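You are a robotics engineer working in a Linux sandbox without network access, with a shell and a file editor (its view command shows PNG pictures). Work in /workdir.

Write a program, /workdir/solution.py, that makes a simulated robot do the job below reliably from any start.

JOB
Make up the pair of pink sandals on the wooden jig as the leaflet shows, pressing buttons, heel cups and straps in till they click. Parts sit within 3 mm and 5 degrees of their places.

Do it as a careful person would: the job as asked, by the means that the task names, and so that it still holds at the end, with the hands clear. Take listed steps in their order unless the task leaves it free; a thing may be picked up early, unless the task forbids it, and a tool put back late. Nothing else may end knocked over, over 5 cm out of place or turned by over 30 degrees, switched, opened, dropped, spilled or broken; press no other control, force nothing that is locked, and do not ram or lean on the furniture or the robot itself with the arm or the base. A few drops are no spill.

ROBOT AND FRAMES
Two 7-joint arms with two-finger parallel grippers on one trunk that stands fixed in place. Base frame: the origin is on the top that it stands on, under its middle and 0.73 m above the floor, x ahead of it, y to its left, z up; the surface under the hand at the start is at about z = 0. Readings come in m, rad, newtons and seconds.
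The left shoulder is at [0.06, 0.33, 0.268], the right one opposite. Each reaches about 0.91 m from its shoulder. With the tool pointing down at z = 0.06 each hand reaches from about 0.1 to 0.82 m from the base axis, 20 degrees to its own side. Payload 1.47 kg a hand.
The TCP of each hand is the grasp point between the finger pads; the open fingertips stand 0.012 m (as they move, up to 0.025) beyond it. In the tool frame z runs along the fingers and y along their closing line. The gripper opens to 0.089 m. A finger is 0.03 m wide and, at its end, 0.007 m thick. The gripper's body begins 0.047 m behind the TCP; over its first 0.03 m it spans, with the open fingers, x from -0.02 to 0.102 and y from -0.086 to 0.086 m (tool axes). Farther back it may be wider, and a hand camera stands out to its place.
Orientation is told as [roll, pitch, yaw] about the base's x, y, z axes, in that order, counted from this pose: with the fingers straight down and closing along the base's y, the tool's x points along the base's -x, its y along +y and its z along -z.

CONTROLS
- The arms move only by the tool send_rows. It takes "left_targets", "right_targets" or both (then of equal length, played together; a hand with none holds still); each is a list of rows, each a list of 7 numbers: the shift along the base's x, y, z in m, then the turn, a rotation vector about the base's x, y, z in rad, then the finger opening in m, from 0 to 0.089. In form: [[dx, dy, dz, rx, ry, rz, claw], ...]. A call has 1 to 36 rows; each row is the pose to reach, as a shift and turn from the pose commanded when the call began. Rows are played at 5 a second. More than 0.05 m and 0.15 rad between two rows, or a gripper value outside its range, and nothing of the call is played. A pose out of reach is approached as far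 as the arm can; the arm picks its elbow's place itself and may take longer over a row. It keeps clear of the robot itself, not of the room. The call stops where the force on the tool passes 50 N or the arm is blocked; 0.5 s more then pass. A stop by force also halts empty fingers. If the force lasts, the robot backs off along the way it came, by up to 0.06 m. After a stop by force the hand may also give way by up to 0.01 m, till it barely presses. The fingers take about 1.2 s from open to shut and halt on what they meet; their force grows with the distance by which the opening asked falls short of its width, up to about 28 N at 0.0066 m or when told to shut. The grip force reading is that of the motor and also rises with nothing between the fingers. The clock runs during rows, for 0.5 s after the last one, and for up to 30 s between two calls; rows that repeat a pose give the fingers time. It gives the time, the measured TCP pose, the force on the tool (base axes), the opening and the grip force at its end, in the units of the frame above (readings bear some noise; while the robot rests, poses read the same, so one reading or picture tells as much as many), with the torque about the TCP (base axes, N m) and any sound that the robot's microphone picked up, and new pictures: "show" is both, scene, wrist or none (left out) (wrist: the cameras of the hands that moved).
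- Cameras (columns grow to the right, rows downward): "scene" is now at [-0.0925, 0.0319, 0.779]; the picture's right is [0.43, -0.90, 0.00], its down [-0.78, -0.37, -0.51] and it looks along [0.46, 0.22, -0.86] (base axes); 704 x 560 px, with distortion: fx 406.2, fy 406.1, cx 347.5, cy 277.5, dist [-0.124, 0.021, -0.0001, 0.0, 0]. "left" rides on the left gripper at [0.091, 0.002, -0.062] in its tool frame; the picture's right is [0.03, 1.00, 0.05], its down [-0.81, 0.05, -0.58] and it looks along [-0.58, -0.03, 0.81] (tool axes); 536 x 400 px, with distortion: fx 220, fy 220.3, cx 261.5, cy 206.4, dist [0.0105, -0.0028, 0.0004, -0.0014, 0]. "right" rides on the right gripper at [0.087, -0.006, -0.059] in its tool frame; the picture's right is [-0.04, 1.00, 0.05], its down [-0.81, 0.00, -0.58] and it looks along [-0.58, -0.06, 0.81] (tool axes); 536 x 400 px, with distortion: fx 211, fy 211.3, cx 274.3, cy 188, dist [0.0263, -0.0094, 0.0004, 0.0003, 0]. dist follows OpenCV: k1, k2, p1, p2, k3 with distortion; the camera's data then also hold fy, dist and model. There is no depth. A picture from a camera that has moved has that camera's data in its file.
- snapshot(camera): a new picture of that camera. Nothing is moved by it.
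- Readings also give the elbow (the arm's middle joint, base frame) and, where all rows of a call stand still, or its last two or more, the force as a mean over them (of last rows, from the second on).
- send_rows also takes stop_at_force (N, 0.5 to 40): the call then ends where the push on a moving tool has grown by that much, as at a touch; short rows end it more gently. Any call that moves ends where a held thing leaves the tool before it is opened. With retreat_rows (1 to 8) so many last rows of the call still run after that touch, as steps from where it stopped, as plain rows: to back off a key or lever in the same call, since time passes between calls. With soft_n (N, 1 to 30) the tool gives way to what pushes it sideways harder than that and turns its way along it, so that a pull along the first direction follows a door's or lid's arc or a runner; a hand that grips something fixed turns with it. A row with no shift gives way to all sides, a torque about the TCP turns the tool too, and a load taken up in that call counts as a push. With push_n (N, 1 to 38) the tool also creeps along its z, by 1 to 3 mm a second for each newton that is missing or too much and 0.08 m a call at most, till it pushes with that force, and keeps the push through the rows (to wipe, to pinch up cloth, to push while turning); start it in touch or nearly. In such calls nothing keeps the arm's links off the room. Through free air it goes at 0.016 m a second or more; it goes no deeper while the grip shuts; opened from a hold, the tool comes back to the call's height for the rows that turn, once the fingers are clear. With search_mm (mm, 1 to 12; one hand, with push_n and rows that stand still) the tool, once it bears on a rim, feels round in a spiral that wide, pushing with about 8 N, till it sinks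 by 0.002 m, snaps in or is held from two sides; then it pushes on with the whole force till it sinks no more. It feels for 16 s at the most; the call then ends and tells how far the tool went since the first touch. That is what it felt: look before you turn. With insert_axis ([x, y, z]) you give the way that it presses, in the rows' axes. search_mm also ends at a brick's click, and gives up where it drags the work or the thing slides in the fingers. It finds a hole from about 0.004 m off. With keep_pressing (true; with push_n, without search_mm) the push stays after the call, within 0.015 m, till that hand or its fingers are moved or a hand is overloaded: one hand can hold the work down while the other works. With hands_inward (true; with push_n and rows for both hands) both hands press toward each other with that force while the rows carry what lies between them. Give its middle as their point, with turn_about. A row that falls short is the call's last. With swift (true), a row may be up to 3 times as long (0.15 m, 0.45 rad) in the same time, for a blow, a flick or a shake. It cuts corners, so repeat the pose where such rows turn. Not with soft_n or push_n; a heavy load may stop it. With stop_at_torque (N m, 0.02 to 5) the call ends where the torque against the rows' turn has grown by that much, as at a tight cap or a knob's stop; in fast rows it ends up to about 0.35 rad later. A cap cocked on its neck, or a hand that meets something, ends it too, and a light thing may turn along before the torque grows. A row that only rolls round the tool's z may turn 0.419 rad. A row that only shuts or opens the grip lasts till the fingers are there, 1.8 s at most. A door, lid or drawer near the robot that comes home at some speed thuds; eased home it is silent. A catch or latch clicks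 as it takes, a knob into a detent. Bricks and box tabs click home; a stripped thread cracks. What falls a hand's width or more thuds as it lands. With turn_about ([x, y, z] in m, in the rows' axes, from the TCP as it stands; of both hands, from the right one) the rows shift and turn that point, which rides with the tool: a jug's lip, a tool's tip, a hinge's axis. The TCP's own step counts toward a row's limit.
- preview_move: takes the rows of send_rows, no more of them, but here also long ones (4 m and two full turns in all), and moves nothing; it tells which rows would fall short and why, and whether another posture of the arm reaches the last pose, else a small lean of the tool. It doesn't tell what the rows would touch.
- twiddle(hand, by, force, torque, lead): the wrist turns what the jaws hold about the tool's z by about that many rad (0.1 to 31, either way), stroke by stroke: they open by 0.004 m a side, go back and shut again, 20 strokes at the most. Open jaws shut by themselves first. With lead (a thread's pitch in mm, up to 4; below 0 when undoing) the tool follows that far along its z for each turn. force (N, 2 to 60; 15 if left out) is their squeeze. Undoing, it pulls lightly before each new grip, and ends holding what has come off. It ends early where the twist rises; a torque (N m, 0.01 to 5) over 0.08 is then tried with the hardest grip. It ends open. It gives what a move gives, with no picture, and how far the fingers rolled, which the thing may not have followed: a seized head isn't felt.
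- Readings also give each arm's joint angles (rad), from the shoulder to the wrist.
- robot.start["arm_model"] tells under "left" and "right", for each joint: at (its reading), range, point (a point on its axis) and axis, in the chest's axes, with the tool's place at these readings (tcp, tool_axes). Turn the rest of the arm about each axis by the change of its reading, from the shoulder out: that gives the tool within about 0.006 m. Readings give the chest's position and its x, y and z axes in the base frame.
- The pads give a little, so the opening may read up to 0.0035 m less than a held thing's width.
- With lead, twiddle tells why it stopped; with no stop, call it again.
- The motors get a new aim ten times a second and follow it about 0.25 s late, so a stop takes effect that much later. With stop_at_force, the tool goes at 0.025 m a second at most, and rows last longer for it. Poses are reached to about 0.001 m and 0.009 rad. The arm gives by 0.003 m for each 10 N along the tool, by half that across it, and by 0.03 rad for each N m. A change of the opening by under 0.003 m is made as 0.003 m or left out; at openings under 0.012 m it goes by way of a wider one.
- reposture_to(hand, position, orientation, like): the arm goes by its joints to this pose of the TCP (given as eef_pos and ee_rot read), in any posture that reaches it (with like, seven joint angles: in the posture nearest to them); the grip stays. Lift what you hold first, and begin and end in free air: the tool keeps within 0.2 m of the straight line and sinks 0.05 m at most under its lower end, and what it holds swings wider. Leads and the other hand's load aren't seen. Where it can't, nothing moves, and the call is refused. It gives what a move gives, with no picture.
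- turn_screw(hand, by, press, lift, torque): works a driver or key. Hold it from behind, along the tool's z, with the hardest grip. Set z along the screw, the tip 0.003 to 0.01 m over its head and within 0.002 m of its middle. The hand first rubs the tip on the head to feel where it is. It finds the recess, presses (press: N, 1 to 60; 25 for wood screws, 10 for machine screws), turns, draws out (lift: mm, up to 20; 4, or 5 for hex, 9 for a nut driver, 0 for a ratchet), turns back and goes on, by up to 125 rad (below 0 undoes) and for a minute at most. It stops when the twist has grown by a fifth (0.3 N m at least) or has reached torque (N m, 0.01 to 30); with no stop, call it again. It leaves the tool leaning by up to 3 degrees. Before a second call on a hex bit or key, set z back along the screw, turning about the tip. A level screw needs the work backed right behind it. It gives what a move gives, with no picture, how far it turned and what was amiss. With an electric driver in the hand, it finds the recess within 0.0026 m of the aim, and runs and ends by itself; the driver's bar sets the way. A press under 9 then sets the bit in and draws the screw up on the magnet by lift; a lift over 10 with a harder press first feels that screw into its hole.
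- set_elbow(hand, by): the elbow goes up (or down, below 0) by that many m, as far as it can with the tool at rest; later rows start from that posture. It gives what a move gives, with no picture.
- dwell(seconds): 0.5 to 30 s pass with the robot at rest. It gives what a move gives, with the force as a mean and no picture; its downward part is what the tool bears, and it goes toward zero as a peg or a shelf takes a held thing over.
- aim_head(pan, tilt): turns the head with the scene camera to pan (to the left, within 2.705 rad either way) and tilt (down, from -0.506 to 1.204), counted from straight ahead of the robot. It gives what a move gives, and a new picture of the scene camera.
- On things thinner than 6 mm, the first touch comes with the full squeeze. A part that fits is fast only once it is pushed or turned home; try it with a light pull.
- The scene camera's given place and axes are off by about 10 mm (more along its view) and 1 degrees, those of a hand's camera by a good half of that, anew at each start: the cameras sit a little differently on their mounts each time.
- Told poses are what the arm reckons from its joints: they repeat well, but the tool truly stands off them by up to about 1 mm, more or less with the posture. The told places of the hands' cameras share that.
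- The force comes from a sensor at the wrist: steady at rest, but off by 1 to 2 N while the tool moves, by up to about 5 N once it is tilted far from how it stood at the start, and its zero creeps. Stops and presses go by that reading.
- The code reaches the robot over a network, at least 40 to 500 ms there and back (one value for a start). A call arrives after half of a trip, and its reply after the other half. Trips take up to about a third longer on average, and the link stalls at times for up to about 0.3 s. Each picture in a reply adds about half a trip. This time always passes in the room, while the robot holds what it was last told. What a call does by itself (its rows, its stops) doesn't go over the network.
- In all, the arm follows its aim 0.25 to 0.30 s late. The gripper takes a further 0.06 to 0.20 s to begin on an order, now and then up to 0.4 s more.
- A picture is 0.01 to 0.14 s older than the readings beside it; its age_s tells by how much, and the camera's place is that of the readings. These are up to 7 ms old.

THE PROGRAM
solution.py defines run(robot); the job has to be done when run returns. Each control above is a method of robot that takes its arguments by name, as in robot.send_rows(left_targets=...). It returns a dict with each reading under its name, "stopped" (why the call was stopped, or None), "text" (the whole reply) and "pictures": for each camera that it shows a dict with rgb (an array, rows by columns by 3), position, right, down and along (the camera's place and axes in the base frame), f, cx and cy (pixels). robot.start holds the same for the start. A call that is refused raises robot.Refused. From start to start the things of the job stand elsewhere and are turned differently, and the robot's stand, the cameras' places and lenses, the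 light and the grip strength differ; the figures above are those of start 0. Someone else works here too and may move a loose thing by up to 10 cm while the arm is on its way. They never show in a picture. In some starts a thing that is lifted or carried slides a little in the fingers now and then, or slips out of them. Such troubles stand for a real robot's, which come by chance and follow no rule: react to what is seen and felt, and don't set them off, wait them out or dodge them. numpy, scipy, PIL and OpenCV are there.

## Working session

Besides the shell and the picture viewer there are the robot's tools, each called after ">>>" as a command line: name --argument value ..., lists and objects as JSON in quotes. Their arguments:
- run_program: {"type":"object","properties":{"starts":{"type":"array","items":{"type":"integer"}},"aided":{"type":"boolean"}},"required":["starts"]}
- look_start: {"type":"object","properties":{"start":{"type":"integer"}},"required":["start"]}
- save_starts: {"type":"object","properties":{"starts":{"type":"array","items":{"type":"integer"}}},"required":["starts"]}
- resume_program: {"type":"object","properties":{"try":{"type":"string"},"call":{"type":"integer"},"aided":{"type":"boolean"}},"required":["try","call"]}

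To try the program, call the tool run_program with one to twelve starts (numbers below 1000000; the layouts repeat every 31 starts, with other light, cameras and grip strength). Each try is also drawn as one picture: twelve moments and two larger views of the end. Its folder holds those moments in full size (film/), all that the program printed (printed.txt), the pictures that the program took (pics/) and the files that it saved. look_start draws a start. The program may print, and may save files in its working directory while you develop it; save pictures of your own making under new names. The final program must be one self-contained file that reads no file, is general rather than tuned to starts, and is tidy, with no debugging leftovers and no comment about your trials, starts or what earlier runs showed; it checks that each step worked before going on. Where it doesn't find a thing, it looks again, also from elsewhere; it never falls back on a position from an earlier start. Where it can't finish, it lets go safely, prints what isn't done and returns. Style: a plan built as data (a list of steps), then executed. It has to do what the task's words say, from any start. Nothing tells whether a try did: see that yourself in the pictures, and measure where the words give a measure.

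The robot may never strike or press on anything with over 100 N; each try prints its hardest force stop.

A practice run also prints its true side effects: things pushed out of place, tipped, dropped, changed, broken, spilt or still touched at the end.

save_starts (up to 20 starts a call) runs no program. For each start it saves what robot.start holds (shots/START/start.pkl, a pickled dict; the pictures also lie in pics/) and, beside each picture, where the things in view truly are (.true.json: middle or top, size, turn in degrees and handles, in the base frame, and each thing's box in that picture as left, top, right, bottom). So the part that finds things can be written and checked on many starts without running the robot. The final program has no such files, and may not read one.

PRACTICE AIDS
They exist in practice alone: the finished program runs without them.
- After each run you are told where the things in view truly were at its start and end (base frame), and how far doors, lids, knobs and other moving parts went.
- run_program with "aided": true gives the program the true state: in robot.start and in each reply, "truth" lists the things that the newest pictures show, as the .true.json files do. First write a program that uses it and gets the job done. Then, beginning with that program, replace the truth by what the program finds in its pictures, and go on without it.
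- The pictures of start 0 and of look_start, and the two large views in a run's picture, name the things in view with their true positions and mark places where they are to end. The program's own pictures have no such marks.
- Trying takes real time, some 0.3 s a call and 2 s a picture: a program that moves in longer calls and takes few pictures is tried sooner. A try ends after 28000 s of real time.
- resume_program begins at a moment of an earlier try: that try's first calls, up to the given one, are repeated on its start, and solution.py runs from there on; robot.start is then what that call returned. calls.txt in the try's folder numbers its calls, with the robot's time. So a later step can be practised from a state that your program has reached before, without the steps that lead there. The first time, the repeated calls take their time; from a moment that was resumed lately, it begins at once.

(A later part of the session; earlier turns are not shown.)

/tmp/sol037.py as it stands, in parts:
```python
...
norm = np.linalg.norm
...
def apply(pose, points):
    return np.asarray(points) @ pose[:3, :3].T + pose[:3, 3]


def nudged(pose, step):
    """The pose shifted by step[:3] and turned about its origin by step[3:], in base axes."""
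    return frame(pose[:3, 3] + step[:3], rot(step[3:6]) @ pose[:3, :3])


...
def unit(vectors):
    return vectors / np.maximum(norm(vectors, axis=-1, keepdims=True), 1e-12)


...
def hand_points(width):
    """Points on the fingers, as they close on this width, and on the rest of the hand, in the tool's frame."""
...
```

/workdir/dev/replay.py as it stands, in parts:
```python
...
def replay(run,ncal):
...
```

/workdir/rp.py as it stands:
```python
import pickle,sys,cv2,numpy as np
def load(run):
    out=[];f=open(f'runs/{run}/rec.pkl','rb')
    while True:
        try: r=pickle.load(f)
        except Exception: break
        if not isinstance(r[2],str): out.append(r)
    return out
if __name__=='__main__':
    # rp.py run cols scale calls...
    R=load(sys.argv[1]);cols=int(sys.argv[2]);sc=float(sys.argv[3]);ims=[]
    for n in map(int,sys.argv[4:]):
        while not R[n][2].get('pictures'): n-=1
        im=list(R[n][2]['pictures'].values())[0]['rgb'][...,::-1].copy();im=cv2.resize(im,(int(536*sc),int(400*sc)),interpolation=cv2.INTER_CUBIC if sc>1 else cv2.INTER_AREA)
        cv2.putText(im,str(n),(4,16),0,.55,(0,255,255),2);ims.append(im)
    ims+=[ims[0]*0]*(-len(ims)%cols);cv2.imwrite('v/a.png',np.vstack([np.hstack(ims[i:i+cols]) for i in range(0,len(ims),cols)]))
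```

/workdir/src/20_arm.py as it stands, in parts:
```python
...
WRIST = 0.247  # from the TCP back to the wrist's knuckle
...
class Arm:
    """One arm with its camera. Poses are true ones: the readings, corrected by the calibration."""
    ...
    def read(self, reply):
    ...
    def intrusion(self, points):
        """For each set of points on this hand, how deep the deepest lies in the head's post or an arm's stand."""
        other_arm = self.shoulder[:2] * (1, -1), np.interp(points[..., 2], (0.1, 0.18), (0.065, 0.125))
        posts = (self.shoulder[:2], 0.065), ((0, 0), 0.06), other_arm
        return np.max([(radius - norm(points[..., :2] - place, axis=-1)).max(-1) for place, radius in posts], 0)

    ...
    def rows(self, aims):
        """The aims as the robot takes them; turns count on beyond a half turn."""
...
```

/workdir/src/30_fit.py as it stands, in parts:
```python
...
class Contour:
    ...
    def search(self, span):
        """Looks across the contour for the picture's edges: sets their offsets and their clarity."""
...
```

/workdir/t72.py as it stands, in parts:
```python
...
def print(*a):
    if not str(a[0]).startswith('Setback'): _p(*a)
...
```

```bash
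cd /workdir && export OMP_NUM_THREADS=1; cat > t75.py <<'E'
exec(open('dev/replay.py').read())
import re,os
out=[]
for d in sorted(glob.glob('runs/0[2345]*/rec.pkl')):
    RUN=d.split('/')[1];R=load(RUN)
    if 'arm_model' not in R[0][2] or not R[0][2].get('pictures') or 'left' not in R[0][2]['pictures'] or 'right' not in R[0][2]['pictures']: continue
    class Rb: start=R[0][2]
    arms={n:Arm(Rb,n) for n in('left','right')}
    for n,(name,kw,r) in enumerate(R):
        hs=[h for h in arms if h+'_targets' in kw]
        if 't' in r:
            for a in arms.values(): a.read(r)
            for h in hs:
                a=arms[h];I=a.intrusion(apply(a.told,np.vstack(hand_points(max(a.opening-.01,0)))));b='near the robot' in str(r['stopped'])
                if I>-.05 or b: out.append((RUN,n,h,'B' if b else 'ok',I,a.told,a.joints,a.opening,0))
        elif name=='preview_move' and 'meet the robot' in r['text']:
            a=arms[hs[0]];rows=np.array(kw[hs[0]+'_targets']);k=int(re.search(r'short: (?:row )?(\d+)',r['text']).group(1));T=nudged(a.told,rows[k-1,:6])
            out.append((RUN,n,hs[0],'P',a.intrusion(apply(T,np.vstack(hand_points(max(a.opening-.01,0))))),T,a.joints,a.opening,r['text'][:220]))
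    del R
pickle.dump(out,open('/tmp/body.pkl','wb'))
E
time python t75.py; python - <<'E'
import pickle,numpy as np
np.set_printoptions(suppress=True,precision=2,linewidth=200)
O=pickle.load(open('/tmp/body.pkl','rb'));seen=set()
for o in sorted(O,key=lambda o:(o[3],-o[4])):
    key=(o[0],o[3],tuple((o[5][:3,3]/.02).round()))
    if key in seen or (o[3]=='ok' and o[4]<-.03): continue
    seen.add(key);print(o[0],o[1],o[2][0],o[3],round(o[4]*1000),(o[5][:3,3]*1000).round(),'x',o[5][:3,0],'z',o[5][:3,2],o[6][:4],round(o[7]*1000))
E
```

```text
052_start161 670 l B -28 [193. 340.  95.] x [ 0.37 -0.93 -0.  ] z [-0.69 -0.27 -0.67] [ 0.02 -0.13 -0.27  2.71] 45
051_start134 380 l B -33 [201. 335.  85.] x [-0.37 -0.37  0.85] z [-0.61 -0.59 -0.52] [ 0.83  0.27 -1.27  2.62] 53
052_start161 514 l B -44 [185. 418.  85.] x [ 0.   -0.51  0.86] z [-0.01 -0.86 -0.51] [-2.77 -1.14  1.66  2.54] 53
052_start161 808 l P 1 [166. 331.  91.] x [ 0.11 -0.83  0.54] z [-0.59 -0.49 -0.64] [ 2.73  0.49 -2.6   2.11] 53
052_start161 652 l P 0 [173. 354.  85.] x [-0.39  0.3   0.87] z [-0.67  0.55 -0.5 ] [ 3.06 -1.18 -1.59  1.63] 89
052_start161 677 l P -4 [170. 352.  85.] x [-0.33  0.37  0.87] z [-0.56  0.66 -0.49] [-1.49  0.7   2.32  2.08] 53
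037_start145 291 l P -5 [137. 425.  51.] x [-0.67  0.24  0.7 ] z [-0.66  0.24 -0.71] [ 0.02 -0.38 -0.23  2.96] 51
052_start161 545 l P -5 [160. 380.  84.] x [ 0.   -0.51  0.86] z [ 0.   -0.86 -0.51] [ 0.76  0.73 -2.3   2.08] 53
032_start103 442 l P -6 [181. 314.  88.] x [-0.38 -0.33  0.86] z [-0.64 -0.58 -0.5 ] [-0.7  -1.16  0.34  2.79] 89
033_start103 13 l P -7 [135. 415.  73.] x [-0.7  -0.12  0.71] z [-0.7  -0.12 -0.71] [-0.75 -0.41 -0.03  2.18] 35
033_start103 11 l P -7 [170. 356.  88.] x [-0.64  0.3   0.71] z [-0.64  0.3  -0.71] [-0.75 -0.41 -0.03  2.18] 35
033_start103 9 l P -8 [166. 289.  88.] x [-0.35  0.61  0.71] z [-0.35  0.61 -0.71] [-0.75 -0.41 -0.03  2.18] 35
033_start103 12 l P -8 [162. 380.  88.] x [-0.3  -0.64  0.71] z [-0.3  -0.64 -0.71] [-0.75 -0.41 -0.03  2.18] 35
033_start103 10 l P -8 [172. 313.  88.] x [-0.61 -0.35  0.71] z [-0.61 -0.35 -0.71] [-0.75 -0.41 -0.03  2.18] 35
033_start103 8 l P -8 [142. 252.  88.] x [-0.71  0.06  0.71] z [-0.7   0.06 -0.71] [-0.75 -0.41 -0.03  2.18] 35
036_start111 363 l P -12 [ 18. 211.  82.] x [0.7  0.05 0.71] z [ 0.71  0.05 -0.7 ] [ 0.35 -0.43  0.33  2.11] 54
052_start161 666 r P -14 [170. 362.  57.] x [ 0.86 -0.13 -0.5 ] z [-0.49  0.09 -0.87] [1.06 1.15 0.46 0.81] 53
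037_start121 838 r P -20 [153. 151. 107.] x [-0.61 -0.77 -0.22] z [ 0.14  0.17 -0.98] [ 0.34 -0.48 -0.55  2.16] 58
036_start111 358 l P -31 [ 23. 164. 239.] x [ 0.73 -0.08  0.68] z [ 0.67 -0.08 -0.73] [-0.37 -0.21  1.14  2.54] 68
036_start111 359 l P -37 [ 13. 180. 185.] x [ 0.77 -0.49  0.4 ] z [ 0.56  0.24 -0.79] [-0.37 -0.21  1.14  2.54] 68
037_start145 333 l P -49 [340.  30. 213.] x [ 0.72 -0.1   0.69] z [ 0.69  0.01 -0.72] [-1.2   0.54 -0.35  2.46] 22
037_start145 332 l P -50 [346.  13. 234.] x [ 0.69 -0.05  0.72] z [ 0.72 -0.06 -0.69] [-1.2   0.54 -0.35  2.46] 22
034_start110 85 l P -54 [220.  53. 139.] x [0.6  0.71 0.38] z [ 0.24  0.29 -0.93] [ 3.06  1.96 -2.09  2.83] 89
024_start95 501 l P -151 [ 331. -100.   55.] x [-0.84  0.48 -0.26] z [ 0.22 -0.14 -0.97] [-0.19  0.41  0.15  2.12] 44
024_start93 489 r ok 16 [154. 276.  98.] x [ 0.48 -0.73 -0.49] z [-0.27  0.41 -0.87] [0.51 0.69 0.89 1.97] 76
032_start103 450 r ok 13 [183. 296.  87.] x [-0.42  0.27  0.86] z [-0.73  0.47 -0.5 ] [0.33 1.13 1.04 1.68] 53
032_start103 459 r ok 12 [182. 295.  63.] x [-0.42  0.27  0.86] z [-0.73  0.47 -0.5 ] [0.34 1.18 1.02 1.67] 22
034_start108 389 r ok 11 [180. 350.  89.] x [ 0.73 -0.47 -0.5 ] z [-0.41  0.28 -0.87] [0.61 1.15 1.06 1.34] 54
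032_start103 380 r ok 7 [163. 302.  90.] x [ 0.8  -0.32 -0.5 ] z [-0.47  0.19 -0.86] [-1.36 -0.88  2.36  1.45] 33
032_start103 381 r ok 7 [163. 302.  89.] x [ 0.8  -0.32 -0.5 ] z [-0.47  0.19 -0.86] [-1.36 -0.88  2.36  1.45] 33
034_start106 178 l ok 6 [ 180. -218.   81.] x [ 0.94 -0.23 -0.26] z [-0.24  0.08 -0.97] [1.05 0.6  0.28 1.66] 82
035_start141 879 r ok 6 [132. 182.  86.] x [0.54 0.79 0.3 ] z [ 0.18  0.23 -0.96] [1.03 0.27 0.42 2.25] 89
037_start145 402 r ok 5 [137. 167.  78.] x [-0.89  0.45  0.  ] z [-0.  0. -1.] [-1.27 -0.36  2.67  2.09] 31
051_start133 476 r ok 4 [172. 369.  84.] x [ 0.84 -0.23 -0.49] z [-0.47  0.15 -0.87] [0.97 1.13 0.62 0.93] 52
051_start134 388 r ok 3 [167. 301.  87.] x [ 0.85 -0.18 -0.5 ] z [-0.49  0.11 -0.87] [0.93 0.83 0.45 1.39] 33
052_start160 334 r ok 3 [164. 280.  85.] x [ 0.47 -0.72 -0.5 ] z [-0.26  0.43 -0.86] [0.75 0.6  0.63 1.97] 52
034_start106 385 l ok 1 [ 71. -46.  45.] x [ 0.8  -0.35 -0.49] z [-0.45  0.2  -0.87] [-1.29 -0.3   2.62  2.3 ] 32
034_start106 390 l ok 1 [ 72. -47.  60.] x [ 0.81 -0.34 -0.48] z [-0.44  0.2  -0.88] [-1.25 -0.26  2.57  2.3 ] 22
052_start139 460 r ok 1 [178. 351.  90.] x [ 0.83 -0.28 -0.49] z [-0.46  0.17 -0.87] [0.73 1.19 1.   1.12] 34
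032_start103 454 r ok 1 [183. 295.  48.] x [-0.42  0.27  0.86] z [-0.73  0.47 -0.5 ] [0.35 1.2  1.   1.66] 33
052_start155 580 r ok 1 [157. 268.  90.] x [ 0.48 -0.73 -0.49] z [-0.28  0.41 -0.87] [0.74 0.55 0.64 2.  ] 56
034_start106 387 l ok 1 [ 72. -47.  25.] x [ 0.8  -0.35 -0.49] z [-0.45  0.2  -0.87] [-1.29 -0.36  2.63  2.29] 22
034_start106 384 l ok 1 [ 72. -47.  85.] x [ 0.81 -0.34 -0.48] z [-0.44  0.19 -0.88] [-1.29 -0.19  2.61  2.29] 32
052_start161 664 r ok 0 [171. 362.  87.] x [ 0.86 -0.13 -0.5 ] z [-0.49  0.09 -0.87] [1.06 1.15 0.46 0.81] 53
037_start122 607 l ok -1 [ 125. -168.   85.] x [-0.96 -0.12  0.25] z [-0.25 -0.02 -0.97] [0.67 0.42 0.73 2.08] 73
037_start122 362 r ok -2 [81. 32. 28.] x [ 0.8   0.32 -0.51] z [-0.46 -0.2  -0.86] [0.65 0.35 0.65 2.36] 14
024_start98 408 r ok -2 [166. 282.  84.] x [ 0.82 -0.29 -0.5 ] z [-0.46  0.17 -0.87] [0.88 0.72 0.46 1.6 ] 52
037_start122 121 r ok -2 [215. 230.  80.] x [-0.97 -0.24 -0.  ] z [ 0. -0. -1.] [0.91 0.59 0.46 1.74] 62
037_start122 360 r ok -2 [81. 32. 47.] x [ 0.8   0.32 -0.51] z [-0.46 -0.2  -0.86] [0.63 0.3  0.67 2.35] 31
037_start122 366 r ok -2 [81. 32. 78.] x [ 0.8   0.32 -0.51] z [-0.46 -0.2  -0.86] [0.61 0.2  0.69 2.34] 31
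036_start111 214 r ok -3 [248. 346.  76.] x [ 0.45  0.89 -0.  ] z [-0. -0. -1.] [1.2  1.05 0.22 0.89] 68
037_start121 841 r ok -3 [113. 178.  82.] x [-0.39 -0.89 -0.22] z [ 0.09  0.2  -0.97] [ 1.54  0.24 -0.06  2.27] 88
037_start122 456 l ok -4 [93. -7. 27.] x [ 0.85  0.18 -0.5 ] z [-0.49 -0.1  -0.87] [0.48 0.14 0.76 2.64] 31
052_start160 213 l ok -4 [142.   2.  77.] x [ 0.41  0.91 -0.  ] z [-0. -0. -1.] [ 0.   -0.65  1.39  2.64] 83
037_start145 289 l ok -5 [137. 425.  81.] x [-0.67  0.24  0.7 ] z [-0.66  0.24 -0.71] [ 0.02 -0.38 -0.23  2.96] 51
037_start145 293 l ok -5 [123. 434.  81.] x [ 0.45 -0.55  0.71] z [ 0.45 -0.55 -0.71] [-2.3   0.42  0.52  2.57] 51
037_start122 455 l ok -5 [94. -8. 47.] x [ 0.85  0.18 -0.5 ] z [-0.49 -0.11 -0.87] [0.47 0.05 0.76 2.64] 31
037_start122 460 l ok -5 [94. -7. 62.] x [ 0.85  0.18 -0.5 ] z [-0.49 -0.11 -0.87] [ 0.47 -0.02  0.76  2.63] 22
036_start114 307 l ok -5 [138. 424.  81.] x [-0.68  0.23  0.7 ] z [-0.66  0.24 -0.71] [-0.41 -0.39  0.26  2.97] 51
037_start122 454 l ok -6 [95. -7. 87.] x [ 0.85  0.18 -0.5 ] z [-0.49 -0.11 -0.87] [ 0.46 -0.12  0.74  2.62] 31
024_start98 270 l ok -6 [143.   2.  78.] x [0.41 0.91 0.  ] z [-0.01  0.01 -1.  ] [ 0.36 -0.26  1.    2.68] 82
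032_start102 376 r ok -6 [178. 302.  85.] x [ 0.76 -0.42 -0.5 ] z [-0.43  0.26 -0.87] [-1.34 -0.86  2.33  1.52] 32
034_start108 398 r ok -7 [179. 351.  64.] x [ 0.73 -0.47 -0.5 ] z [-0.41  0.28 -0.87] [0.62 1.19 1.03 1.34] 24
051_start133 414 r ok -7 [178. 301.  85.] x [ 0.83 -0.26 -0.5 ] z [-0.47  0.16 -0.87] [0.65 0.95 0.84 1.45] 52
037_start145 319 l ok -8 [125. 430. 118.] x [ 0.44 -0.54  0.72] z [ 0.45 -0.56 -0.69] [-1.32  0.27 -0.54  2.62] 32
034_start107 98 r ok -8 [174. 167.  78.] x [-0.97 -0.25 -0.  ] z [ 0.01 -0.01 -1.  ] [0.2  1.13 1.45 1.96] 82
032_start103 456 r ok -8 [182. 295.  28.] x [-0.42  0.27  0.86] z [-0.73  0.47 -0.5 ] [0.37 1.24 0.99 1.64] 22
024_start97 190 r ok -9 [257. 340.  78.] x [0.44 0.9  0.  ] z [ 0. -0. -1.] [0.98 1.12 0.69 0.91] 64
035_start138 104 r ok -9 [174. 166.  77.] x [-0.97 -0.26  0.  ] z [-0.  0. -1.] [0.46 0.55 0.95 2.04] 61
034_start106 187 l ok -9 [ 179. -218.   57.] x [ 0.94 -0.24 -0.25] z [-0.24  0.08 -0.97] [1.05 0.63 0.28 1.69] 52
051_start134 394 r ok -9 [168. 301.  62.] x [ 0.84 -0.19 -0.5 ] z [-0.49  0.11 -0.86] [0.93 0.88 0.44 1.38] 23
037_start145 317 l ok -10 [124. 432.  69.] x [ 0.44 -0.54  0.72] z [ 0.45 -0.56 -0.7 ] [-1.4   0.46 -0.48  2.6 ] 32
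024_start97 373 l ok -10 [ 68. 214.  84.] x [-0.58 -0.65 -0.5 ] z [ 0.34  0.36 -0.87] [ 1.36 -0.8   0.69  3.05] 52
035_start141 888 r ok -10 [132. 182.  60.] x [0.53 0.79 0.3 ] z [ 0.18  0.24 -0.95] [1.06 0.33 0.37 2.26] 61
052_start155 586 r ok -10 [158. 268.  65.] x [ 0.48 -0.72 -0.49] z [-0.28  0.41 -0.87] [0.77 0.61 0.61 2.  ] 45
036_start116 112 r ok -11 [120.  98.  75.] x [ 0.46 -0.89  0.  ] z [-0. -0. -1.] [0.79 0.17 0.64 2.37] 85
037_start145 316 l ok -11 [123. 434.  20.] x [ 0.44 -0.55  0.71] z [ 0.45 -0.55 -0.7 ] [-1.48  0.64 -0.41  2.56] 32
052_start156 419 r ok -11 [190. 250.  88.] x [ 0.93 -0.28 -0.25] z [-0.23  0.09 -0.97] [0.71 0.68 0.68 1.71] 54
036_start111 369 l ok -11 [ 18. 211.  81.] x [0.7  0.05 0.71] z [ 0.71  0.04 -0.7 ] [ 2.42 -0.32  0.16  2.93] 54
036_start115 253 r ok -11 [239. 332.  15.] x [0.99 0.11 0.  ] z [ 0. -0. -1.] [1.15 1.05 0.28 1.09] 55
052_start160 343 r ok -11 [165. 281.  60.] x [ 0.47 -0.73 -0.5 ] z [-0.25  0.43 -0.87] [0.78 0.65 0.61 1.97] 22
051_start148 351 r ok -11 [ 89. 208.  87.] x [ 0.16 -0.85 -0.5 ] z [-0.08  0.49 -0.87] [1.03 0.3  0.48 2.4 ] 54
036_start115 251 r ok -11 [240. 332.  35.] x [0.99 0.11 0.  ] z [ 0. -0. -1.] [1.15 1.02 0.28 1.09] 64
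052_start156 422 r ok -12 [190. 249.  87.] x [ 0.93 -0.29 -0.25] z [-0.23  0.09 -0.97] [0.71 0.68 0.68 1.71] 34
037_start145 408 r ok -12 [138. 167.  53.] x [-0.89  0.45  0.  ] z [-0.  0. -1.] [-1.26 -0.42  2.66  2.1 ] 22
051_start140 370 r ok -13 [150. 240.  90.] x [ 0.58 -0.65 -0.49] z [-0.31  0.39 -0.87] [0.65 0.5  0.71 2.09] 32
036_start115 250 r ok -13 [239. 332.  75.] x [ 0.99  0.11 -0.  ] z [-0. -0. -1.] [1.14 0.96 0.3  1.06] 64
037_start145 297 l ok -13 [123. 435.  41.] x [ 0.44 -0.55  0.71] z [ 0.45 -0.55 -0.7 ] [-2.16  0.56  0.36  2.53] 31
036_start114 312 l ok -13 [139. 424.  22.] x [-0.67  0.23  0.7 ] z [-0.66  0.24 -0.71] [-0.48 -0.07  0.27  2.96] 31
052_start163 356 r ok -13 [222. 253.  46.] x [ 0.75 -0.67  0.  ] z [ 0.01 -0.   -1.  ] [0.83 0.77 0.59 1.62] 34
052_start160 218 l ok -13 [143.   2.  18.] x [ 0.41  0.91 -0.  ] z [-0. -0. -1.] [-0.28 -0.56  1.76  2.64] 63
052_start160 217 l ok -13 [143.   2.  38.] x [ 0.41  0.91 -0.  ] z [-0.01 -0.   -1.  ] [-0.17 -0.57  1.62  2.65] 63
037_start121 422 r ok -14 [171. 250.  86.] x [ 0.87 -0.04 -0.49] z [-0.49  0.03 -0.87] [0.64 0.83 0.76 1.55] 34
051_start176 398 r ok -14 [134. 168.  78.] x [ 0.66 -0.76  0.  ] z [ 0.01  0.   -1.  ] [-0.75 -0.59  2.09  2.06] 52
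036_start114 311 l ok -14 [140. 424.  42.] x [-0.67  0.23  0.7 ] z [-0.66  0.24 -0.71] [-0.46 -0.18  0.27  2.97] 31
034_start109 470 r ok -14 [150. 239.  88.] x [ 0.76 -0.42 -0.5 ] z [-0.43  0.25 -0.87] [-1.18 -0.67  2.29  1.84] 52
052_start163 358 r ok -14 [223. 253.  27.] x [ 0.75 -0.67  0.  ] z [ 0.01  0.   -1.  ] [0.84 0.8  0.57 1.62] 24
024_start97 377 l ok -14 [ 70. 215.  44.] x [-0.58 -0.64 -0.5 ] z [ 0.34  0.36 -0.87] [ 1.45 -0.54  0.57  3.1 ] 32
024_start98 275 l ok -14 [144.   2.  19.] x [0.41 0.91 0.  ] z [-0.01  0.   -1.  ] [0.22 0.11 1.05 2.71] 62
024_start98 274 l ok -14 [144.   2.  39.] x [0.41 0.91 0.  ] z [-0.01  0.   -1.  ] [ 0.21 -0.05  1.13  2.72] 62
036_start111 306 r ok -14 [310. 278. 113.] x [-0.99 -0.16 -0.01] z [ 0.01  0.01 -1.  ] [1.16 0.75 0.03 1.29] 54
052_start159 404 l ok -14 [ 75. 209.  85.] x [-0.48  0.53  0.7 ] z [-0.48  0.52 -0.71] [ 0.81 -0.24  0.3   2.82] 32
036_start111 130 r ok -14 [208. 285.  80.] x [ 0.97  0.   -0.26] z [-0.26 -0.   -0.97] [1.06 0.8  0.27 1.34] 87
052_start139 466 r ok -14 [180. 351.  65.] x [ 0.82 -0.28 -0.49] z [-0.47  0.16 -0.87] [0.74 1.22 0.96 1.11] 24
036_start114 359 r ok -14 [136. 166.  78.] x [ 0.81 -0.59  0.01] z [ 0.01 -0.   -1.  ] [0.56 0.5  0.91 2.08] 32
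024_start97 378 l ok -14 [ 70. 215.  25.] x [-0.58 -0.64 -0.5 ] z [ 0.34  0.36 -0.87] [ 1.45 -0.4   0.54  3.1 ] 32
052_start159 410 l ok -14 [ 76. 209.  58.] x [-0.48  0.53  0.7 ] z [-0.48  0.52 -0.71] [ 0.8  -0.14  0.31  2.84] 23
052_start163 355 r ok -14 [224. 253.  87.] x [ 0.75 -0.67  0.  ] z [ 0.01  0.   -1.  ] [0.8  0.71 0.63 1.6 ] 34
037_start145 404 r ok -14 [138. 167.  18.] x [-0.89  0.45  0.  ] z [-0. -0. -1.] [-1.3  -0.5   2.71  2.1 ] 31
037_start145 407 r ok -14 [138. 167.  31.] x [-0.89  0.45  0.  ] z [-0. -0. -1.] [-1.28 -0.47  2.69  2.1 ] 22
052_start159 409 l ok -14 [ 76. 209.  37.] x [-0.48  0.52  0.71] z [-0.48  0.52 -0.71] [ 0.8  -0.03  0.31  2.84] 23
052_start163 361 r ok -14 [223. 252.  63.] x [ 0.75 -0.67  0.  ] z [ 0.01 -0.   -1.  ] [0.81 0.74 0.62 1.61] 24
051_start148 446 l ok -15 [116.  -6.  80.] x [ 0.9  -0.44  0.01] z [ 0.01 -0.01 -1.  ] [ 0.98 -0.18  0.45  2.7 ] 53
037_start121 856 r ok -15 [175. 141. 172.] x [-0.93 -0.29 -0.23] z [ 0.22  0.07 -0.97] [ 1.54  0.05 -0.14  2.19] 74
024_start97 382 l ok -15 [ 69. 215.  60.] x [-0.58 -0.64 -0.5 ] z [ 0.34  0.36 -0.87] [ 1.52 -0.61  0.48  3.09] 23
037_start144 360 l ok -15 [ 236. -298.   76.] x [ 0.99 -0.16  0.  ] z [ 0.  0. -1.] [0.85 0.91 0.69 1.32] 82
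051_start176 402 r ok -15 [134. 167.  38.] x [ 0.66 -0.75  0.  ] z [ 0.01  0.   -1.  ] [-0.81 -0.67  2.18  2.07] 32
036_start114 360 r ok -15 [136. 166.  37.] x [ 0.81 -0.58  0.01] z [ 0.02  0.01 -1.  ] [0.64 0.57 0.81 2.09] 32
051_start176 152 r ok -15 [238. 345.  28.] x [0.91 0.4  0.  ] z [ 0. -0. -1.] [1.07 1.13 0.49 0.96] 42
052_start159 406 l ok -15 [ 76. 209.  24.] x [-0.48  0.52  0.71] z [-0.48  0.52 -0.71] [0.8  0.02 0.31 2.83] 32
051_start134 389 r ok -15 [167. 301.  47.] x [ 0.84 -0.19 -0.5 ] z [-0.49  0.11 -0.86] [0.94 0.9  0.44 1.39] 33
037_start144 364 l ok -15 [ 235. -297.   38.] x [ 0.99 -0.17  0.  ] z [-0. -0. -1.] [0.86 0.96 0.65 1.34] 62
024_start98 417 r ok -15 [165. 281.  59.] x [ 0.82 -0.28 -0.5 ] z [-0.47  0.17 -0.87] [0.89 0.76 0.45 1.6 ] 22
051_start176 153 r ok -15 [239. 345.  50.] x [0.91 0.4  0.  ] z [ 0. -0. -1.] [1.07 1.1  0.5  0.95] 42
037_start144 366 l ok -15 [ 236. -297.   18.] x [ 0.99 -0.17  0.  ] z [ 0. -0. -1.] [0.87 0.99 0.63 1.34] 48
036_start114 361 r ok -15 [137. 167.  18.] x [ 0.81 -0.58  0.01] z [ 0.02  0.01 -1.  ] [0.66 0.62 0.79 2.08] 32
037_start122 126 r ok -15 [214. 230.  33.] x [-0.97 -0.24  0.  ] z [ 0. -0. -1.] [0.93 0.68 0.43 1.74] 43
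052_start161 537 l ok -15 [181. 329.  87.] x [ 0.39 -0.92 -0.  ] z [-0.7  -0.3  -0.65] [ 2.2   0.15 -2.42  2.74] 44
024_start97 381 l ok -15 [ 70. 215.  37.] x [-0.58 -0.64 -0.5 ] z [ 0.34  0.36 -0.87] [ 1.48 -0.48  0.52  3.1 ] 23
034_start108 393 r ok -15 [180. 351.  49.] x [ 0.73 -0.47 -0.5 ] z [-0.41  0.28 -0.87] [0.63 1.21 1.01 1.34] 34
037_start145 146 r ok -15 [239. 346.  28.] x [0.91 0.4  0.  ] z [ 0.  0. -1.] [1.05 1.15 0.55 0.95] 43
051_start176 407 r ok -15 [134. 166.  53.] x [ 0.66 -0.76 -0.  ] z [-0.    0.01 -1.  ] [-0.81 -0.62  2.18  2.08] 21
037_start144 369 l ok -15 [ 235. -297.   52.] x [ 0.99 -0.17 -0.01] z [-0.01  0.   -1.  ] [0.85 0.95 0.68 1.33] 48
051_start176 403 r ok -15 [134. 166.  18.] x [ 0.66 -0.75  0.  ] z [ 0.01  0.   -1.  ] [-0.87 -0.68  2.26  2.07] 32
036_start114 365 r ok -15 [137. 166.  52.] x [ 0.81 -0.58  0.01] z [ 0.02  0.01 -1.  ] [0.61 0.55 0.85 2.09] 22
037_start121 850 r ok -15 [111. 179.  57.] x [-0.4  -0.89 -0.22] z [ 0.1   0.2  -0.98] [ 1.51  0.3  -0.04  2.27] 64
037_start145 142 r ok -15 [239. 345.  34.] x [0.91 0.4  0.  ] z [ 0. -0. -1.] [1.04 1.13 0.55 0.96] 61
051_start148 455 l ok -16 [117.  -6.  57.] x [ 0.9  -0.44  0.01] z [ 0.01 -0.   -1.  ] [ 0.95 -0.09  0.47  2.71] 23
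051_start148 454 l ok -16 [116.  -6.  33.] x [ 0.9  -0.44  0.01] z [ 0.01 -0.   -1.  ] [0.94 0.   0.47 2.72] 23
051_start176 144 r ok -16 [239. 346.  75.] x [0.91 0.41 0.  ] z [-0.  0. -1.] [1.06 1.07 0.52 0.94] 81
037_start122 124 r ok -16 [214. 230.  21.] x [-0.97 -0.24 -0.  ] z [ 0. -0. -1.] [0.94 0.7  0.42 1.74] 43
037_start121 846 r ok -16 [111. 179.  23.] x [-0.4  -0.89 -0.22] z [ 0.1   0.2  -0.97] [ 1.54  0.4  -0.06  2.27] 74
051_start133 485 r ok -16 [173. 369.  60.] x [ 0.84 -0.24 -0.5 ] z [-0.47  0.14 -0.87] [0.98 1.17 0.6  0.92] 22
032_start103 411 l ok -16 [163. 303.  43.] x [ 0.85 -0.17 -0.5 ] z [-0.49  0.1  -0.86] [-0.07 -0.42  0.36  3.04] 22
037_start122 127 r ok -16 [215. 230.  55.] x [-0.97 -0.24  0.  ] z [ 0. -0. -1.] [0.92 0.64 0.45 1.74] 43
037_start121 845 r ok -16 [112. 179.  43.] x [-0.4  -0.89 -0.22] z [ 0.1   0.2  -0.98] [ 1.54  0.34 -0.06  2.27] 74
052_start160 338 r ok -16 [165. 281.  46.] x [ 0.47 -0.72 -0.5 ] z [-0.26  0.43 -0.86] [0.78 0.69 0.6  1.96] 32
051_start148 452 l ok -16 [117.  -7.  21.] x [ 0.9  -0.44  0.01] z [ 0.01 -0.   -1.  ] [0.94 0.05 0.46 2.72] 23
036_start114 127 r ok -16 [240. 344.  74.] x [0.92 0.4  0.  ] z [ 0. -0. -1.] [0.9  1.21 0.97 0.9 ] 61
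037_start145 141 r ok -16 [240. 345.  76.] x [0.91 0.4  0.  ] z [ 0.  0. -1.] [1.04 1.08 0.57 0.93] 61
036_start114 133 r ok -16 [240. 344.  50.] x [0.92 0.4  0.  ] z [ 0. -0. -1.] [0.9  1.25 0.97 0.92] 42
037_start122 217 l ok -16 [ 243. -338.   52.] x [ 0.98 -0.22  0.  ] z [ 0. -0. -1.] [1.03 1.07 0.53 1.01] 67
036_start114 316 l ok -16 [139. 424.  56.] x [-0.68  0.22  0.7 ] z [-0.66  0.24 -0.71] [-0.44 -0.26  0.27  2.97] 21
052_start160 222 l ok -17 [143.   2.  53.] x [ 0.41  0.91 -0.  ] z [-0. -0. -1.] [-0.09 -0.59  1.52  2.65] 53
036_start114 132 r ok -17 [240. 345.  27.] x [0.91 0.4  0.  ] z [ 0. -0. -1.] [0.9  1.29 0.96 0.92] 42
037_start145 147 r ok -17 [239. 345.  51.] x [ 0.91  0.41 -0.  ] z [-0.01 -0.   -1.  ] [1.04 1.11 0.55 0.95] 43
024_start99 565 l ok -17 [162. 365.  46.] x [ 0.77  0.42 -0.48] z [-0.42 -0.22 -0.88] [-0.58 -0.47  0.22  3.06] 23
024_start99 561 l ok -17 [162. 365.  29.] x [ 0.77  0.42 -0.48] z [-0.42 -0.22 -0.88] [-0.59 -0.37  0.23  3.07] 33
052_start155 581 r ok -17 [158. 268.  50.] x [ 0.48 -0.72 -0.5 ] z [-0.28  0.41 -0.87] [0.77 0.65 0.61 2.  ] 56
037_start122 212 l ok -17 [ 243. -339.   37.] x [ 0.97 -0.22  0.  ] z [ 0. -0. -1.] [1.02 1.1  0.54 1.01] 77
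024_start98 279 l ok -17 [143.   2.  55.] x [0.41 0.91 0.  ] z [-0.01  0.   -1.  ] [ 0.18 -0.19  1.2   2.7 ] 53
051_start176 339 l ok -17 [137. 429.  80.] x [-0.71 -0.04  0.71] z [-0.71 -0.03 -0.71] [-3.06  0.28  2.61  2.85] 51
036_start111 378 l ok -17 [ 18. 211.  22.] x [0.7  0.04 0.71] z [ 0.71  0.05 -0.7 ] [ 2.35 -0.03  0.17  2.93] 34
052_start160 339 r ok -17 [165. 280.  25.] x [ 0.47 -0.72 -0.5 ] z [-0.26  0.43 -0.86] [0.78 0.74 0.6  1.96] 32
037_start144 658 r ok -17 [108.  48.  85.] x [0.76 0.65 0.  ] z [ 0.  0. -1.] [-1.19  0.05  2.63  2.56] 73
037_start122 216 l ok -17 [ 243. -339.   29.] x [ 0.97 -0.22  0.  ] z [-0. -0. -1.] [1.03 1.11 0.53 1.01] 67
036_start111 373 l ok -18 [ 18. 211.  41.] x [0.7  0.05 0.71] z [ 0.71  0.06 -0.7 ] [ 2.37 -0.13  0.17  2.93] 34
051_start133 480 r ok -18 [173. 369.  45.] x [ 0.84 -0.24 -0.49] z [-0.47  0.15 -0.87] [0.97 1.19 0.61 0.95] 32
037_start122 211 l ok -18 [ 244. -340.   77.] x [ 0.97 -0.22  0.  ] z [ 0.   -0.01 -1.  ] [1.02 1.05 0.56 0.98] 77
037_start122 616 l ok -18 [ 125. -166.   59.] x [-0.96 -0.13  0.25] z [-0.25 -0.02 -0.97] [0.68 0.48 0.7  2.1 ] 44
024_start99 559 l ok -18 [164. 365.  89.] x [ 0.77  0.42 -0.48] z [-0.42 -0.22 -0.88] [-0.58 -0.66  0.21  3.01] 33
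032_start102 382 r ok -18 [177. 303.  60.] x [ 0.76 -0.42 -0.5 ] z [-0.43  0.25 -0.87] [-1.35 -0.91  2.36  1.51] 22
032_start103 421 l ok -19 [166. 303.  63.] x [ 0.85 -0.16 -0.51] z [-0.5   0.1  -0.86] [-0.05 -0.5   0.33  3.01] 22
037_start144 667 r ok -19 [109.  48.  60.] x [0.76 0.65 0.  ] z [ 0. -0. -1.] [-1.13 -0.03  2.57  2.57] 43
032_start103 424 l ok -19 [166. 303. 112.] x [ 0.85 -0.16 -0.51] z [-0.5   0.1  -0.86] [-0.04 -0.69  0.28  2.95] 32
037_start144 662 r ok -20 [109.  48.  46.] x [ 0.76  0.65 -0.  ] z [ 0.   -0.01 -1.  ] [-1.17 -0.09  2.62  2.57] 53
051_start133 423 r ok -20 [178. 302.  60.] x [ 0.83 -0.26 -0.5 ] z [-0.47  0.16 -0.87] [0.66 1.   0.82 1.45] 22
037_start122 261 l ok -20 [ 235. -230.   80.] x [-0.98  0.22 -0.  ] z [-0. -0. -1.] [0.64 0.72 0.77 1.69] 82
034_start106 182 l ok -20 [ 179. -218.   42.] x [ 0.94 -0.23 -0.26] z [-0.24  0.08 -0.97] [1.05 0.66 0.27 1.69] 62
037_start144 663 r ok -20 [109.  48.  26.] x [ 0.76  0.65 -0.  ] z [ 0. -0. -1.] [-1.17 -0.16  2.64  2.57] 53
051_start133 481 r ok -20 [172. 369.  24.] x [ 0.84 -0.24 -0.49] z [-0.47  0.15 -0.87] [0.98 1.22 0.6  0.94] 32
051_start134 391 r ok -20 [167. 301.  27.] x [ 0.84 -0.19 -0.51] z [-0.49  0.11 -0.86] [0.94 0.94 0.43 1.38] 23
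035_start141 883 r ok -20 [132. 182.  46.] x [0.53 0.79 0.3 ] z [ 0.18  0.24 -0.95] [1.08 0.37 0.34 2.25] 71
034_start107 220 l ok -20 [ 171. -179.   75.] x [0.92 0.38 0.  ] z [-0.    0.01 -1.  ] [-0.82 -0.72  2.05  1.97] 89
036_start111 220 r ok -21 [248. 346.  51.] x [0.46 0.89 0.  ] z [ 0.  0. -1.] [1.15 1.08 0.31 0.93] 58
024_start98 198 l ok -21 [ 222. -192.   80.] x [-0.93  0.37 -0.01] z [ 0.01 -0.   -1.  ] [0.57 0.59 0.79 1.89] 62
034_start108 394 r ok -21 [180. 351.  29.] x [ 0.73 -0.47 -0.5 ] z [-0.41  0.28 -0.87] [0.64 1.23 0.99 1.34] 34
052_start139 461 r ok -21 [180. 351.  49.] x [ 0.82 -0.28 -0.5 ] z [-0.47  0.16 -0.87] [0.74 1.25 0.97 1.11] 34
034_start107 224 l ok -21 [ 171. -179.   35.] x [0.92 0.39 0.  ] z [-0.  0. -1.] [-0.91 -0.74  2.18  1.98] 77
051_start140 376 r ok -21 [149. 239.  65.] x [ 0.57 -0.65 -0.5 ] z [-0.31  0.38 -0.87] [0.65 0.57 0.71 2.09] 22
034_start107 228 l ok -22 [ 170. -178.   27.] x [0.92 0.39 0.  ] z [-0.  0. -1.] [-0.93 -0.74  2.21  1.98] 66
034_start107 229 l ok -22 [ 171. -178.   50.] x [0.92 0.39 0.  ] z [-0.  0. -1.] [-0.9  -0.7   2.16  1.98] 66
052_start158 575 r ok -22 [247. 341.  43.] x [0.96 0.29 0.  ] z [ 0.    0.01 -1.  ] [1.19 1.03 0.2  1.02] 32
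052_start156 423 r ok -22 [191. 249.  47.] x [ 0.93 -0.29 -0.25] z [-0.23  0.09 -0.97] [0.71 0.76 0.67 1.72] 34
036_start116 116 r ok -22 [121.  99.  36.] x [ 0.46 -0.89  0.  ] z [-0. -0. -1.] [0.79 0.29 0.62 2.37] 65
034_start106 183 l ok -22 [ 180. -219.   22.] x [ 0.94 -0.23 -0.25] z [-0.24  0.08 -0.97] [1.06 0.7  0.27 1.69] 62
036_start111 215 r ok -22 [248. 346.  36.] x [0.45 0.89 0.01] z [ 0.    0.01 -1.  ] [1.19 1.08 0.21 0.94] 68
024_start98 412 r ok -22 [166. 282.  43.] x [ 0.82 -0.29 -0.5 ] z [-0.47  0.17 -0.87] [0.89 0.79 0.45 1.61] 32
052_start158 580 r ok -22 [247. 341.  58.] x [0.96 0.29 0.  ] z [-0.    0.01 -1.  ] [1.19 1.01 0.2  1.01] 23
052_start156 428 r ok -22 [191. 249.  62.] x [ 0.93 -0.28 -0.25] z [-0.24  0.08 -0.97] [0.71 0.73 0.68 1.71] 24
037_start117 122 r ok -22 [239. 210.  77.] x [-1.   -0.05  0.  ] z [-0. -0. -1.] [0.89 0.55 0.41 1.8 ] 66
052_start139 462 r ok -23 [179. 351.  30.] x [ 0.82 -0.28 -0.5 ] z [-0.47  0.16 -0.87] [0.75 1.27 0.95 1.11] 34
037_start117 119 r ok -23 [240. 210.  78.] x [-1.   -0.05  0.  ] z [-0. -0. -1.] [0.89 0.55 0.41 1.79] 86
036_start116 117 r ok -23 [122. 100.  15.] x [ 0.46 -0.89  0.  ] z [-0. -0. -1.] [0.83 0.36 0.56 2.37] 65
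036_start111 219 r ok -23 [248. 346.  28.] x [0.46 0.89 0.  ] z [ 0.  0. -1.] [1.15 1.11 0.31 0.93] 58
052_start158 574 r ok -23 [248. 342.  84.] x [0.96 0.29 0.  ] z [-0.    0.01 -1.  ] [1.19 0.99 0.21 0.97] 32
036_start111 139 r ok -23 [208. 286.  55.] x [ 0.97  0.   -0.26] z [-0.26  0.   -0.97] [1.07 0.83 0.27 1.36] 49
052_start158 577 r ok -23 [248. 341.  24.] x [0.96 0.29 0.  ] z [-0.    0.01 -1.  ] [1.19 1.06 0.2  1.02] 23
051_start176 346 l ok -23 [138. 429.  21.] x [-0.71 -0.05  0.7 ] z [-0.7  -0.03 -0.71] [-2.98 -0.02  2.53  2.87] 22
051_start176 347 l ok -23 [138. 429.  32.] x [-0.71 -0.05  0.7 ] z [-0.7  -0.03 -0.71] [-2.97  0.05  2.52  2.87] 22
051_start176 348 l ok -24 [138. 429.  56.] x [-0.71 -0.04  0.71] z [-0.71 -0.04 -0.71] [-2.97  0.17  2.51  2.86] 22
051_start148 360 r ok -24 [ 89. 207.  61.] x [ 0.15 -0.85 -0.5 ] z [-0.08  0.49 -0.87] [1.09 0.38 0.43 2.4 ] 23
052_start160 155 l ok -24 [ 222. -192.   78.] x [-0.93  0.36  0.  ] z [ 0.  0. -1.] [0.76 0.51 0.56 1.9 ] 83
036_start111 134 r ok -25 [208. 286.  42.] x [ 0.97  0.   -0.26] z [-0.26  0.   -0.97] [1.07 0.85 0.27 1.36] 67
024_start120 667 r ok -25 [183. 264.  86.] x [ 0.72 -0.48 -0.5 ] z [-0.4   0.29 -0.87] [0.71 0.64 0.6  1.81] 34
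034_start109 479 r ok -25 [150. 238.  63.] x [ 0.76 -0.42 -0.5 ] z [-0.43  0.25 -0.87] [-1.18 -0.72  2.29  1.84] 22
052_start182 405 r ok -25 [183. 264.  85.] x [ 0.72 -0.49 -0.5 ] z [-0.4   0.29 -0.87] [0.59 0.7  0.74 1.82] 53
032_start102 377 r ok -25 [178. 303.  45.] x [ 0.76 -0.42 -0.5 ] z [-0.43  0.26 -0.87] [-1.36 -0.94  2.37  1.51] 32
024_start98 414 r ok -25 [166. 282.  23.] x [ 0.82 -0.28 -0.5 ] z [-0.47  0.17 -0.87] [0.9  0.83 0.44 1.6 ] 22
037_start117 218 r ok -25 [251. 312.  52.] x [0.98 0.2  0.  ] z [ 0.   -0.01 -1.  ] [1.09 0.92 0.3  1.21] 56
037_start121 853 r ok -26 [176. 141. 122.] x [-0.93 -0.29 -0.23] z [ 0.22  0.07 -0.97] [ 1.55  0.14 -0.16  2.25] 54
037_start117 327 l ok -26 [ 253. -342.   54.] x [ 0.98 -0.18  0.  ] z [ 0.  0. -1.] [1.22 1.04 0.15 0.95] 52
024_start94 699 r ok -26 [252. 290.  31.] x [ 0.98 -0.21  0.01] z [ 0.01 -0.01 -1.  ] [1.12 0.86 0.22 1.37] 47
051_start133 418 r ok -26 [178. 302.  45.] x [ 0.83 -0.26 -0.5 ] z [-0.47  0.16 -0.87] [0.67 1.02 0.8  1.45] 32
051_start148 320 l ok -26 [ 254. -343.   79.] x [ 0.99 -0.17  0.  ] z [ 0. -0. -1.] [1.21 1.01 0.17 0.94] 86
037_start117 212 r ok -26 [251. 313.  77.] x [0.98 0.21 0.  ] z [ 0.  0. -1.] [1.08 0.89 0.32 1.2 ] 66
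032_start102 378 r ok -26 [178. 303.  26.] x [ 0.76 -0.42 -0.5 ] z [-0.43  0.26 -0.87] [-1.36 -0.97  2.38  1.51] 32
024_start94 701 r ok -26 [251. 290.  42.] x [ 0.98 -0.21  0.01] z [ 0.01 -0.01 -1.  ] [1.12 0.84 0.22 1.37] 47
037_start117 326 l ok -26 [ 254. -341.   31.] x [ 0.98 -0.18  0.  ] z [ 0.  0. -1.] [1.22 1.07 0.14 0.97] 52
037_start117 323 l ok -26 [ 254. -341.   19.] x [ 0.98 -0.18  0.  ] z [ 0.  0. -1.] [1.22 1.09 0.14 0.97] 65
024_start94 702 r ok -26 [251. 290.  64.] x [ 0.98 -0.21  0.01] z [ 0.01 -0.01 -1.  ] [1.11 0.81 0.23 1.36] 47
037_start117 215 r ok -27 [251. 312.  18.] x [0.98 0.21 0.  ] z [ 0.  0. -1.] [1.09 0.97 0.3  1.23] 56
037_start117 213 r ok -27 [251. 312.  37.] x [0.98 0.21 0.  ] z [ 0.  0. -1.] [1.09 0.94 0.31 1.22] 66
034_start107 107 r ok -27 [174. 167.  52.] x [-0.97 -0.26 -0.  ] z [ 0.01 -0.01 -1.  ] [0.21 1.15 1.4  1.97] 42
035_start141 884 r ok -27 [132. 183.  26.] x [0.53 0.79 0.3 ] z [ 0.18  0.24 -0.95] [1.12 0.42 0.29 2.23] 71
037_start117 321 l ok -27 [ 253. -342.   79.] x [ 0.98 -0.18 -0.  ] z [-0.  0. -1.] [1.21 1.02 0.15 0.93] 65
051_start148 329 l ok -27 [ 253. -342.   53.] x [ 0.98 -0.18 -0.  ] z [-0.  0. -1.] [1.21 1.05 0.17 0.94] 51
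034_start108 716 r ok -27 [299. 108.  44.] x [-0.73  0.48 -0.48] z [ 0.4  -0.27 -0.88] [-1.4  -0.54  2.61  2.02] 74
036_start116 121 r ok -27 [120.  99.  51.] x [ 0.47 -0.89  0.  ] z [ 0.01  0.   -1.  ] [0.78 0.24 0.64 2.38] 47
024_start97 196 r ok -28 [258. 341.  52.] x [0.44 0.9  0.  ] z [ 0.  0. -1.] [0.96 1.16 0.7  0.93] 55
037_start122 611 l ok -28 [ 125. -166.   44.] x [-0.96 -0.13  0.25] z [-0.25 -0.02 -0.97] [0.7  0.51 0.68 2.1 ] 54
035_start138 110 r ok -28 [174. 166.  52.] x [-0.97 -0.26 -0.  ] z [ 0.  0. -1.] [0.5  0.6  0.9  2.05] 43
034_start108 721 r ok -28 [299. 107.  59.] x [-0.73  0.48 -0.48] z [ 0.4  -0.27 -0.88] [-1.4  -0.5   2.61  2.02] 64
034_start108 712 r ok -28 [299. 107.  83.] x [-0.73  0.48 -0.48] z [ 0.4  -0.27 -0.88] [-1.4  -0.45  2.6   2.01] 89
051_start148 324 l ok -28 [ 254. -342.   39.] x [ 0.98 -0.18 -0.  ] z [-0.  0. -1.] [1.2  1.07 0.17 0.95] 66
024_start94 696 r ok -28 [251. 290.  91.] x [ 0.98 -0.21 -0.  ] z [-0. -0. -1.] [1.1  0.77 0.24 1.34] 58
034_start108 717 r ok -28 [299. 107.  24.] x [-0.73  0.48 -0.48] z [ 0.4  -0.27 -0.88] [-1.41 -0.59  2.62  2.02] 74
051_start148 325 l ok -29 [ 254. -343.   19.] x [ 0.98 -0.18 -0.  ] z [-0.  0. -1.] [1.21 1.1  0.16 0.95] 66
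037_start121 428 r ok -29 [169. 250.  62.] x [ 0.87 -0.05 -0.49] z [-0.49  0.02 -0.87] [0.67 0.87 0.73 1.55] 24
036_start111 115 r ok -29 [311. 278.  91.] x [-0.99 -0.17 -0.  ] z [ 0.  0. -1.] [0.76 0.9  0.65 1.27] 48
035_start138 168 r ok -29 [256. 325.  38.] x [1.   0.02 0.  ] z [ 0.  0. -1.] [0.95 1.07 0.59 1.1 ] 62
024_start98 513 l ok -29 [ 187. -262.   83.] x [ 0.81  0.32 -0.49] z [-0.46 -0.18 -0.87] [0.48 0.88 0.92 1.67] 52
051_start148 358 r ok -29 [ 89. 207.  26.] x [ 0.15 -0.85 -0.5 ] z [-0.08  0.49 -0.87] [1.12 0.48 0.39 2.38] 23
035_start138 164 r ok -29 [256. 324.  76.] x [1.   0.02 0.  ] z [ 0.  0. -1.] [0.94 1.01 0.62 1.09] 82
051_start148 359 r ok -29 [ 89. 207.  38.] x [ 0.15 -0.85 -0.5 ] z [-0.08  0.49 -0.87] [1.11 0.45 0.41 2.39] 23
035_start138 169 r ok -29 [256. 325.  17.] x [1.   0.02 0.  ] z [ 0.  0. -1.] [0.95 1.1  0.58 1.1 ] 62
035_start138 173 r ok -29 [257. 325.  52.] x [1.   0.02 0.  ] z [ 0.  0. -1.] [0.95 1.04 0.59 1.1 ] 52
036_start111 385 l ok -29 [ 84. 160. 280.] x [ 0.91 -0.41  0.07] z [ 0.07 -0.03 -1.  ] [ 2.48 -1.39 -0.42  2.65] 88
032_start102 425 l ok -30 [173. 370.  60.] x [ 0.81  0.31 -0.49] z [-0.46 -0.17 -0.87] [ 0.4  -0.62 -0.9   2.98] 22
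051_start140 371 r ok -30 [150. 240.  50.] x [ 0.57 -0.66 -0.49] z [-0.31  0.38 -0.87] [0.69 0.6  0.68 2.09] 32
036_start112 316 r ok -30 [158. 224.  85.] x [ 0.64 -0.59 -0.49] z [-0.35  0.34 -0.87] [0.85 0.43 0.46 2.07] 52
024_start93 515 r ok -30 [204. 268.  92.] x [ 0.5  -0.71 -0.49] z [-0.28  0.4  -0.87] [0.62 0.62 0.69 1.92] 56
032_start102 424 l ok -30 [173. 370.  36.] x [ 0.81  0.31 -0.49] z [-0.46 -0.17 -0.87] [ 0.45 -0.49 -0.96  2.99] 22
real	0m21.941s
user	0m18.430s
sys	0m3.398s
```

```bash
cd /workdir && export OMP_NUM_THREADS=1; cat > t76.py <<'E'
exec(open('dev/replay.py').read())
O=pickle.load(open('/tmp/body.pkl','rb'))
bench,arms,part,seat,mis=pickle.load(open('/tmp/stuck512.pkl','rb'))
def stretch(self,tools):
    axis = tools[..., :3, 2]
    knuckle = tools[..., :3, 3] - WRIST * axis - self.shoulder
    outward = unit(knuckle * (1, 1, 0))
    outward = unit(outward - axis * (outward * axis).sum(-1, keepdims=True))
    return norm(knuckle - 0.076 * outward, axis=-1)
L=[(stretch(arms[o[2]=='right'],o[5]),o) for o in O if o[3]=='ok'];seen=set()
for s,o in sorted(L,key=lambda x:x[0])[:40]:
    if o[0] in seen: continue
    seen.add(o[0]);print(round(s,4),o[0],o[1],o[6])
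E
python t76.py; grep -n "out of reach" runs/032_start103/log.txt | head -5
```

```text
0.1495 024_start97 380 [ 1.45 -0.4   0.54  3.1  -0.01  0.87 -0.41]
0.1593 024_start99 561 [-0.59 -0.37  0.23  3.07  0.16  0.94 -0.03]
0.1658 024_start93 87 [ 2.79  1.66 -2.34  2.97  0.74  1.86 -0.77]
0.1659 032_start103 408 [-0.07 -0.35  0.37  3.05  0.18  0.96 -0.1 ]
0.1766 032_start102 421 [ 0.49 -0.42 -1.01  3.   -0.44  0.98  0.34]
0.1809 024_start100 366 [-0.04 -0.28 -0.48  3.    0.04  0.87  0.31]
146:[381 t490]   > right hand out of reach, approached as far as the arm can: row 2 (row 2: the arm would meet the robot's body; short by 0.012 m and 0.0 rad)
147:[382 t491]   > right hand out of reach, approached as far as the arm can: row 1 (row 1: the arm would meet the robot's body; short by 0.005 m and 0.0 rad)
155:[411 t529]   > left hand out of reach, approached as far as the arm can: row 1 (row 1: the arm would meet the robot's body; short by 0.011 m and 0.0 rad)
161:[420 t543]   > left hand out of reach, approached as far as the arm can: row 1 (row 1: the arm would meet the robot's body; short by 0.013 m and 0.0 rad)
162:[421 t544]   > left hand out of reach, approached as far as the arm can: row 4 (row 4: the arm would meet the robot's body; short by 0.004 m and 0.0 rad)
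```

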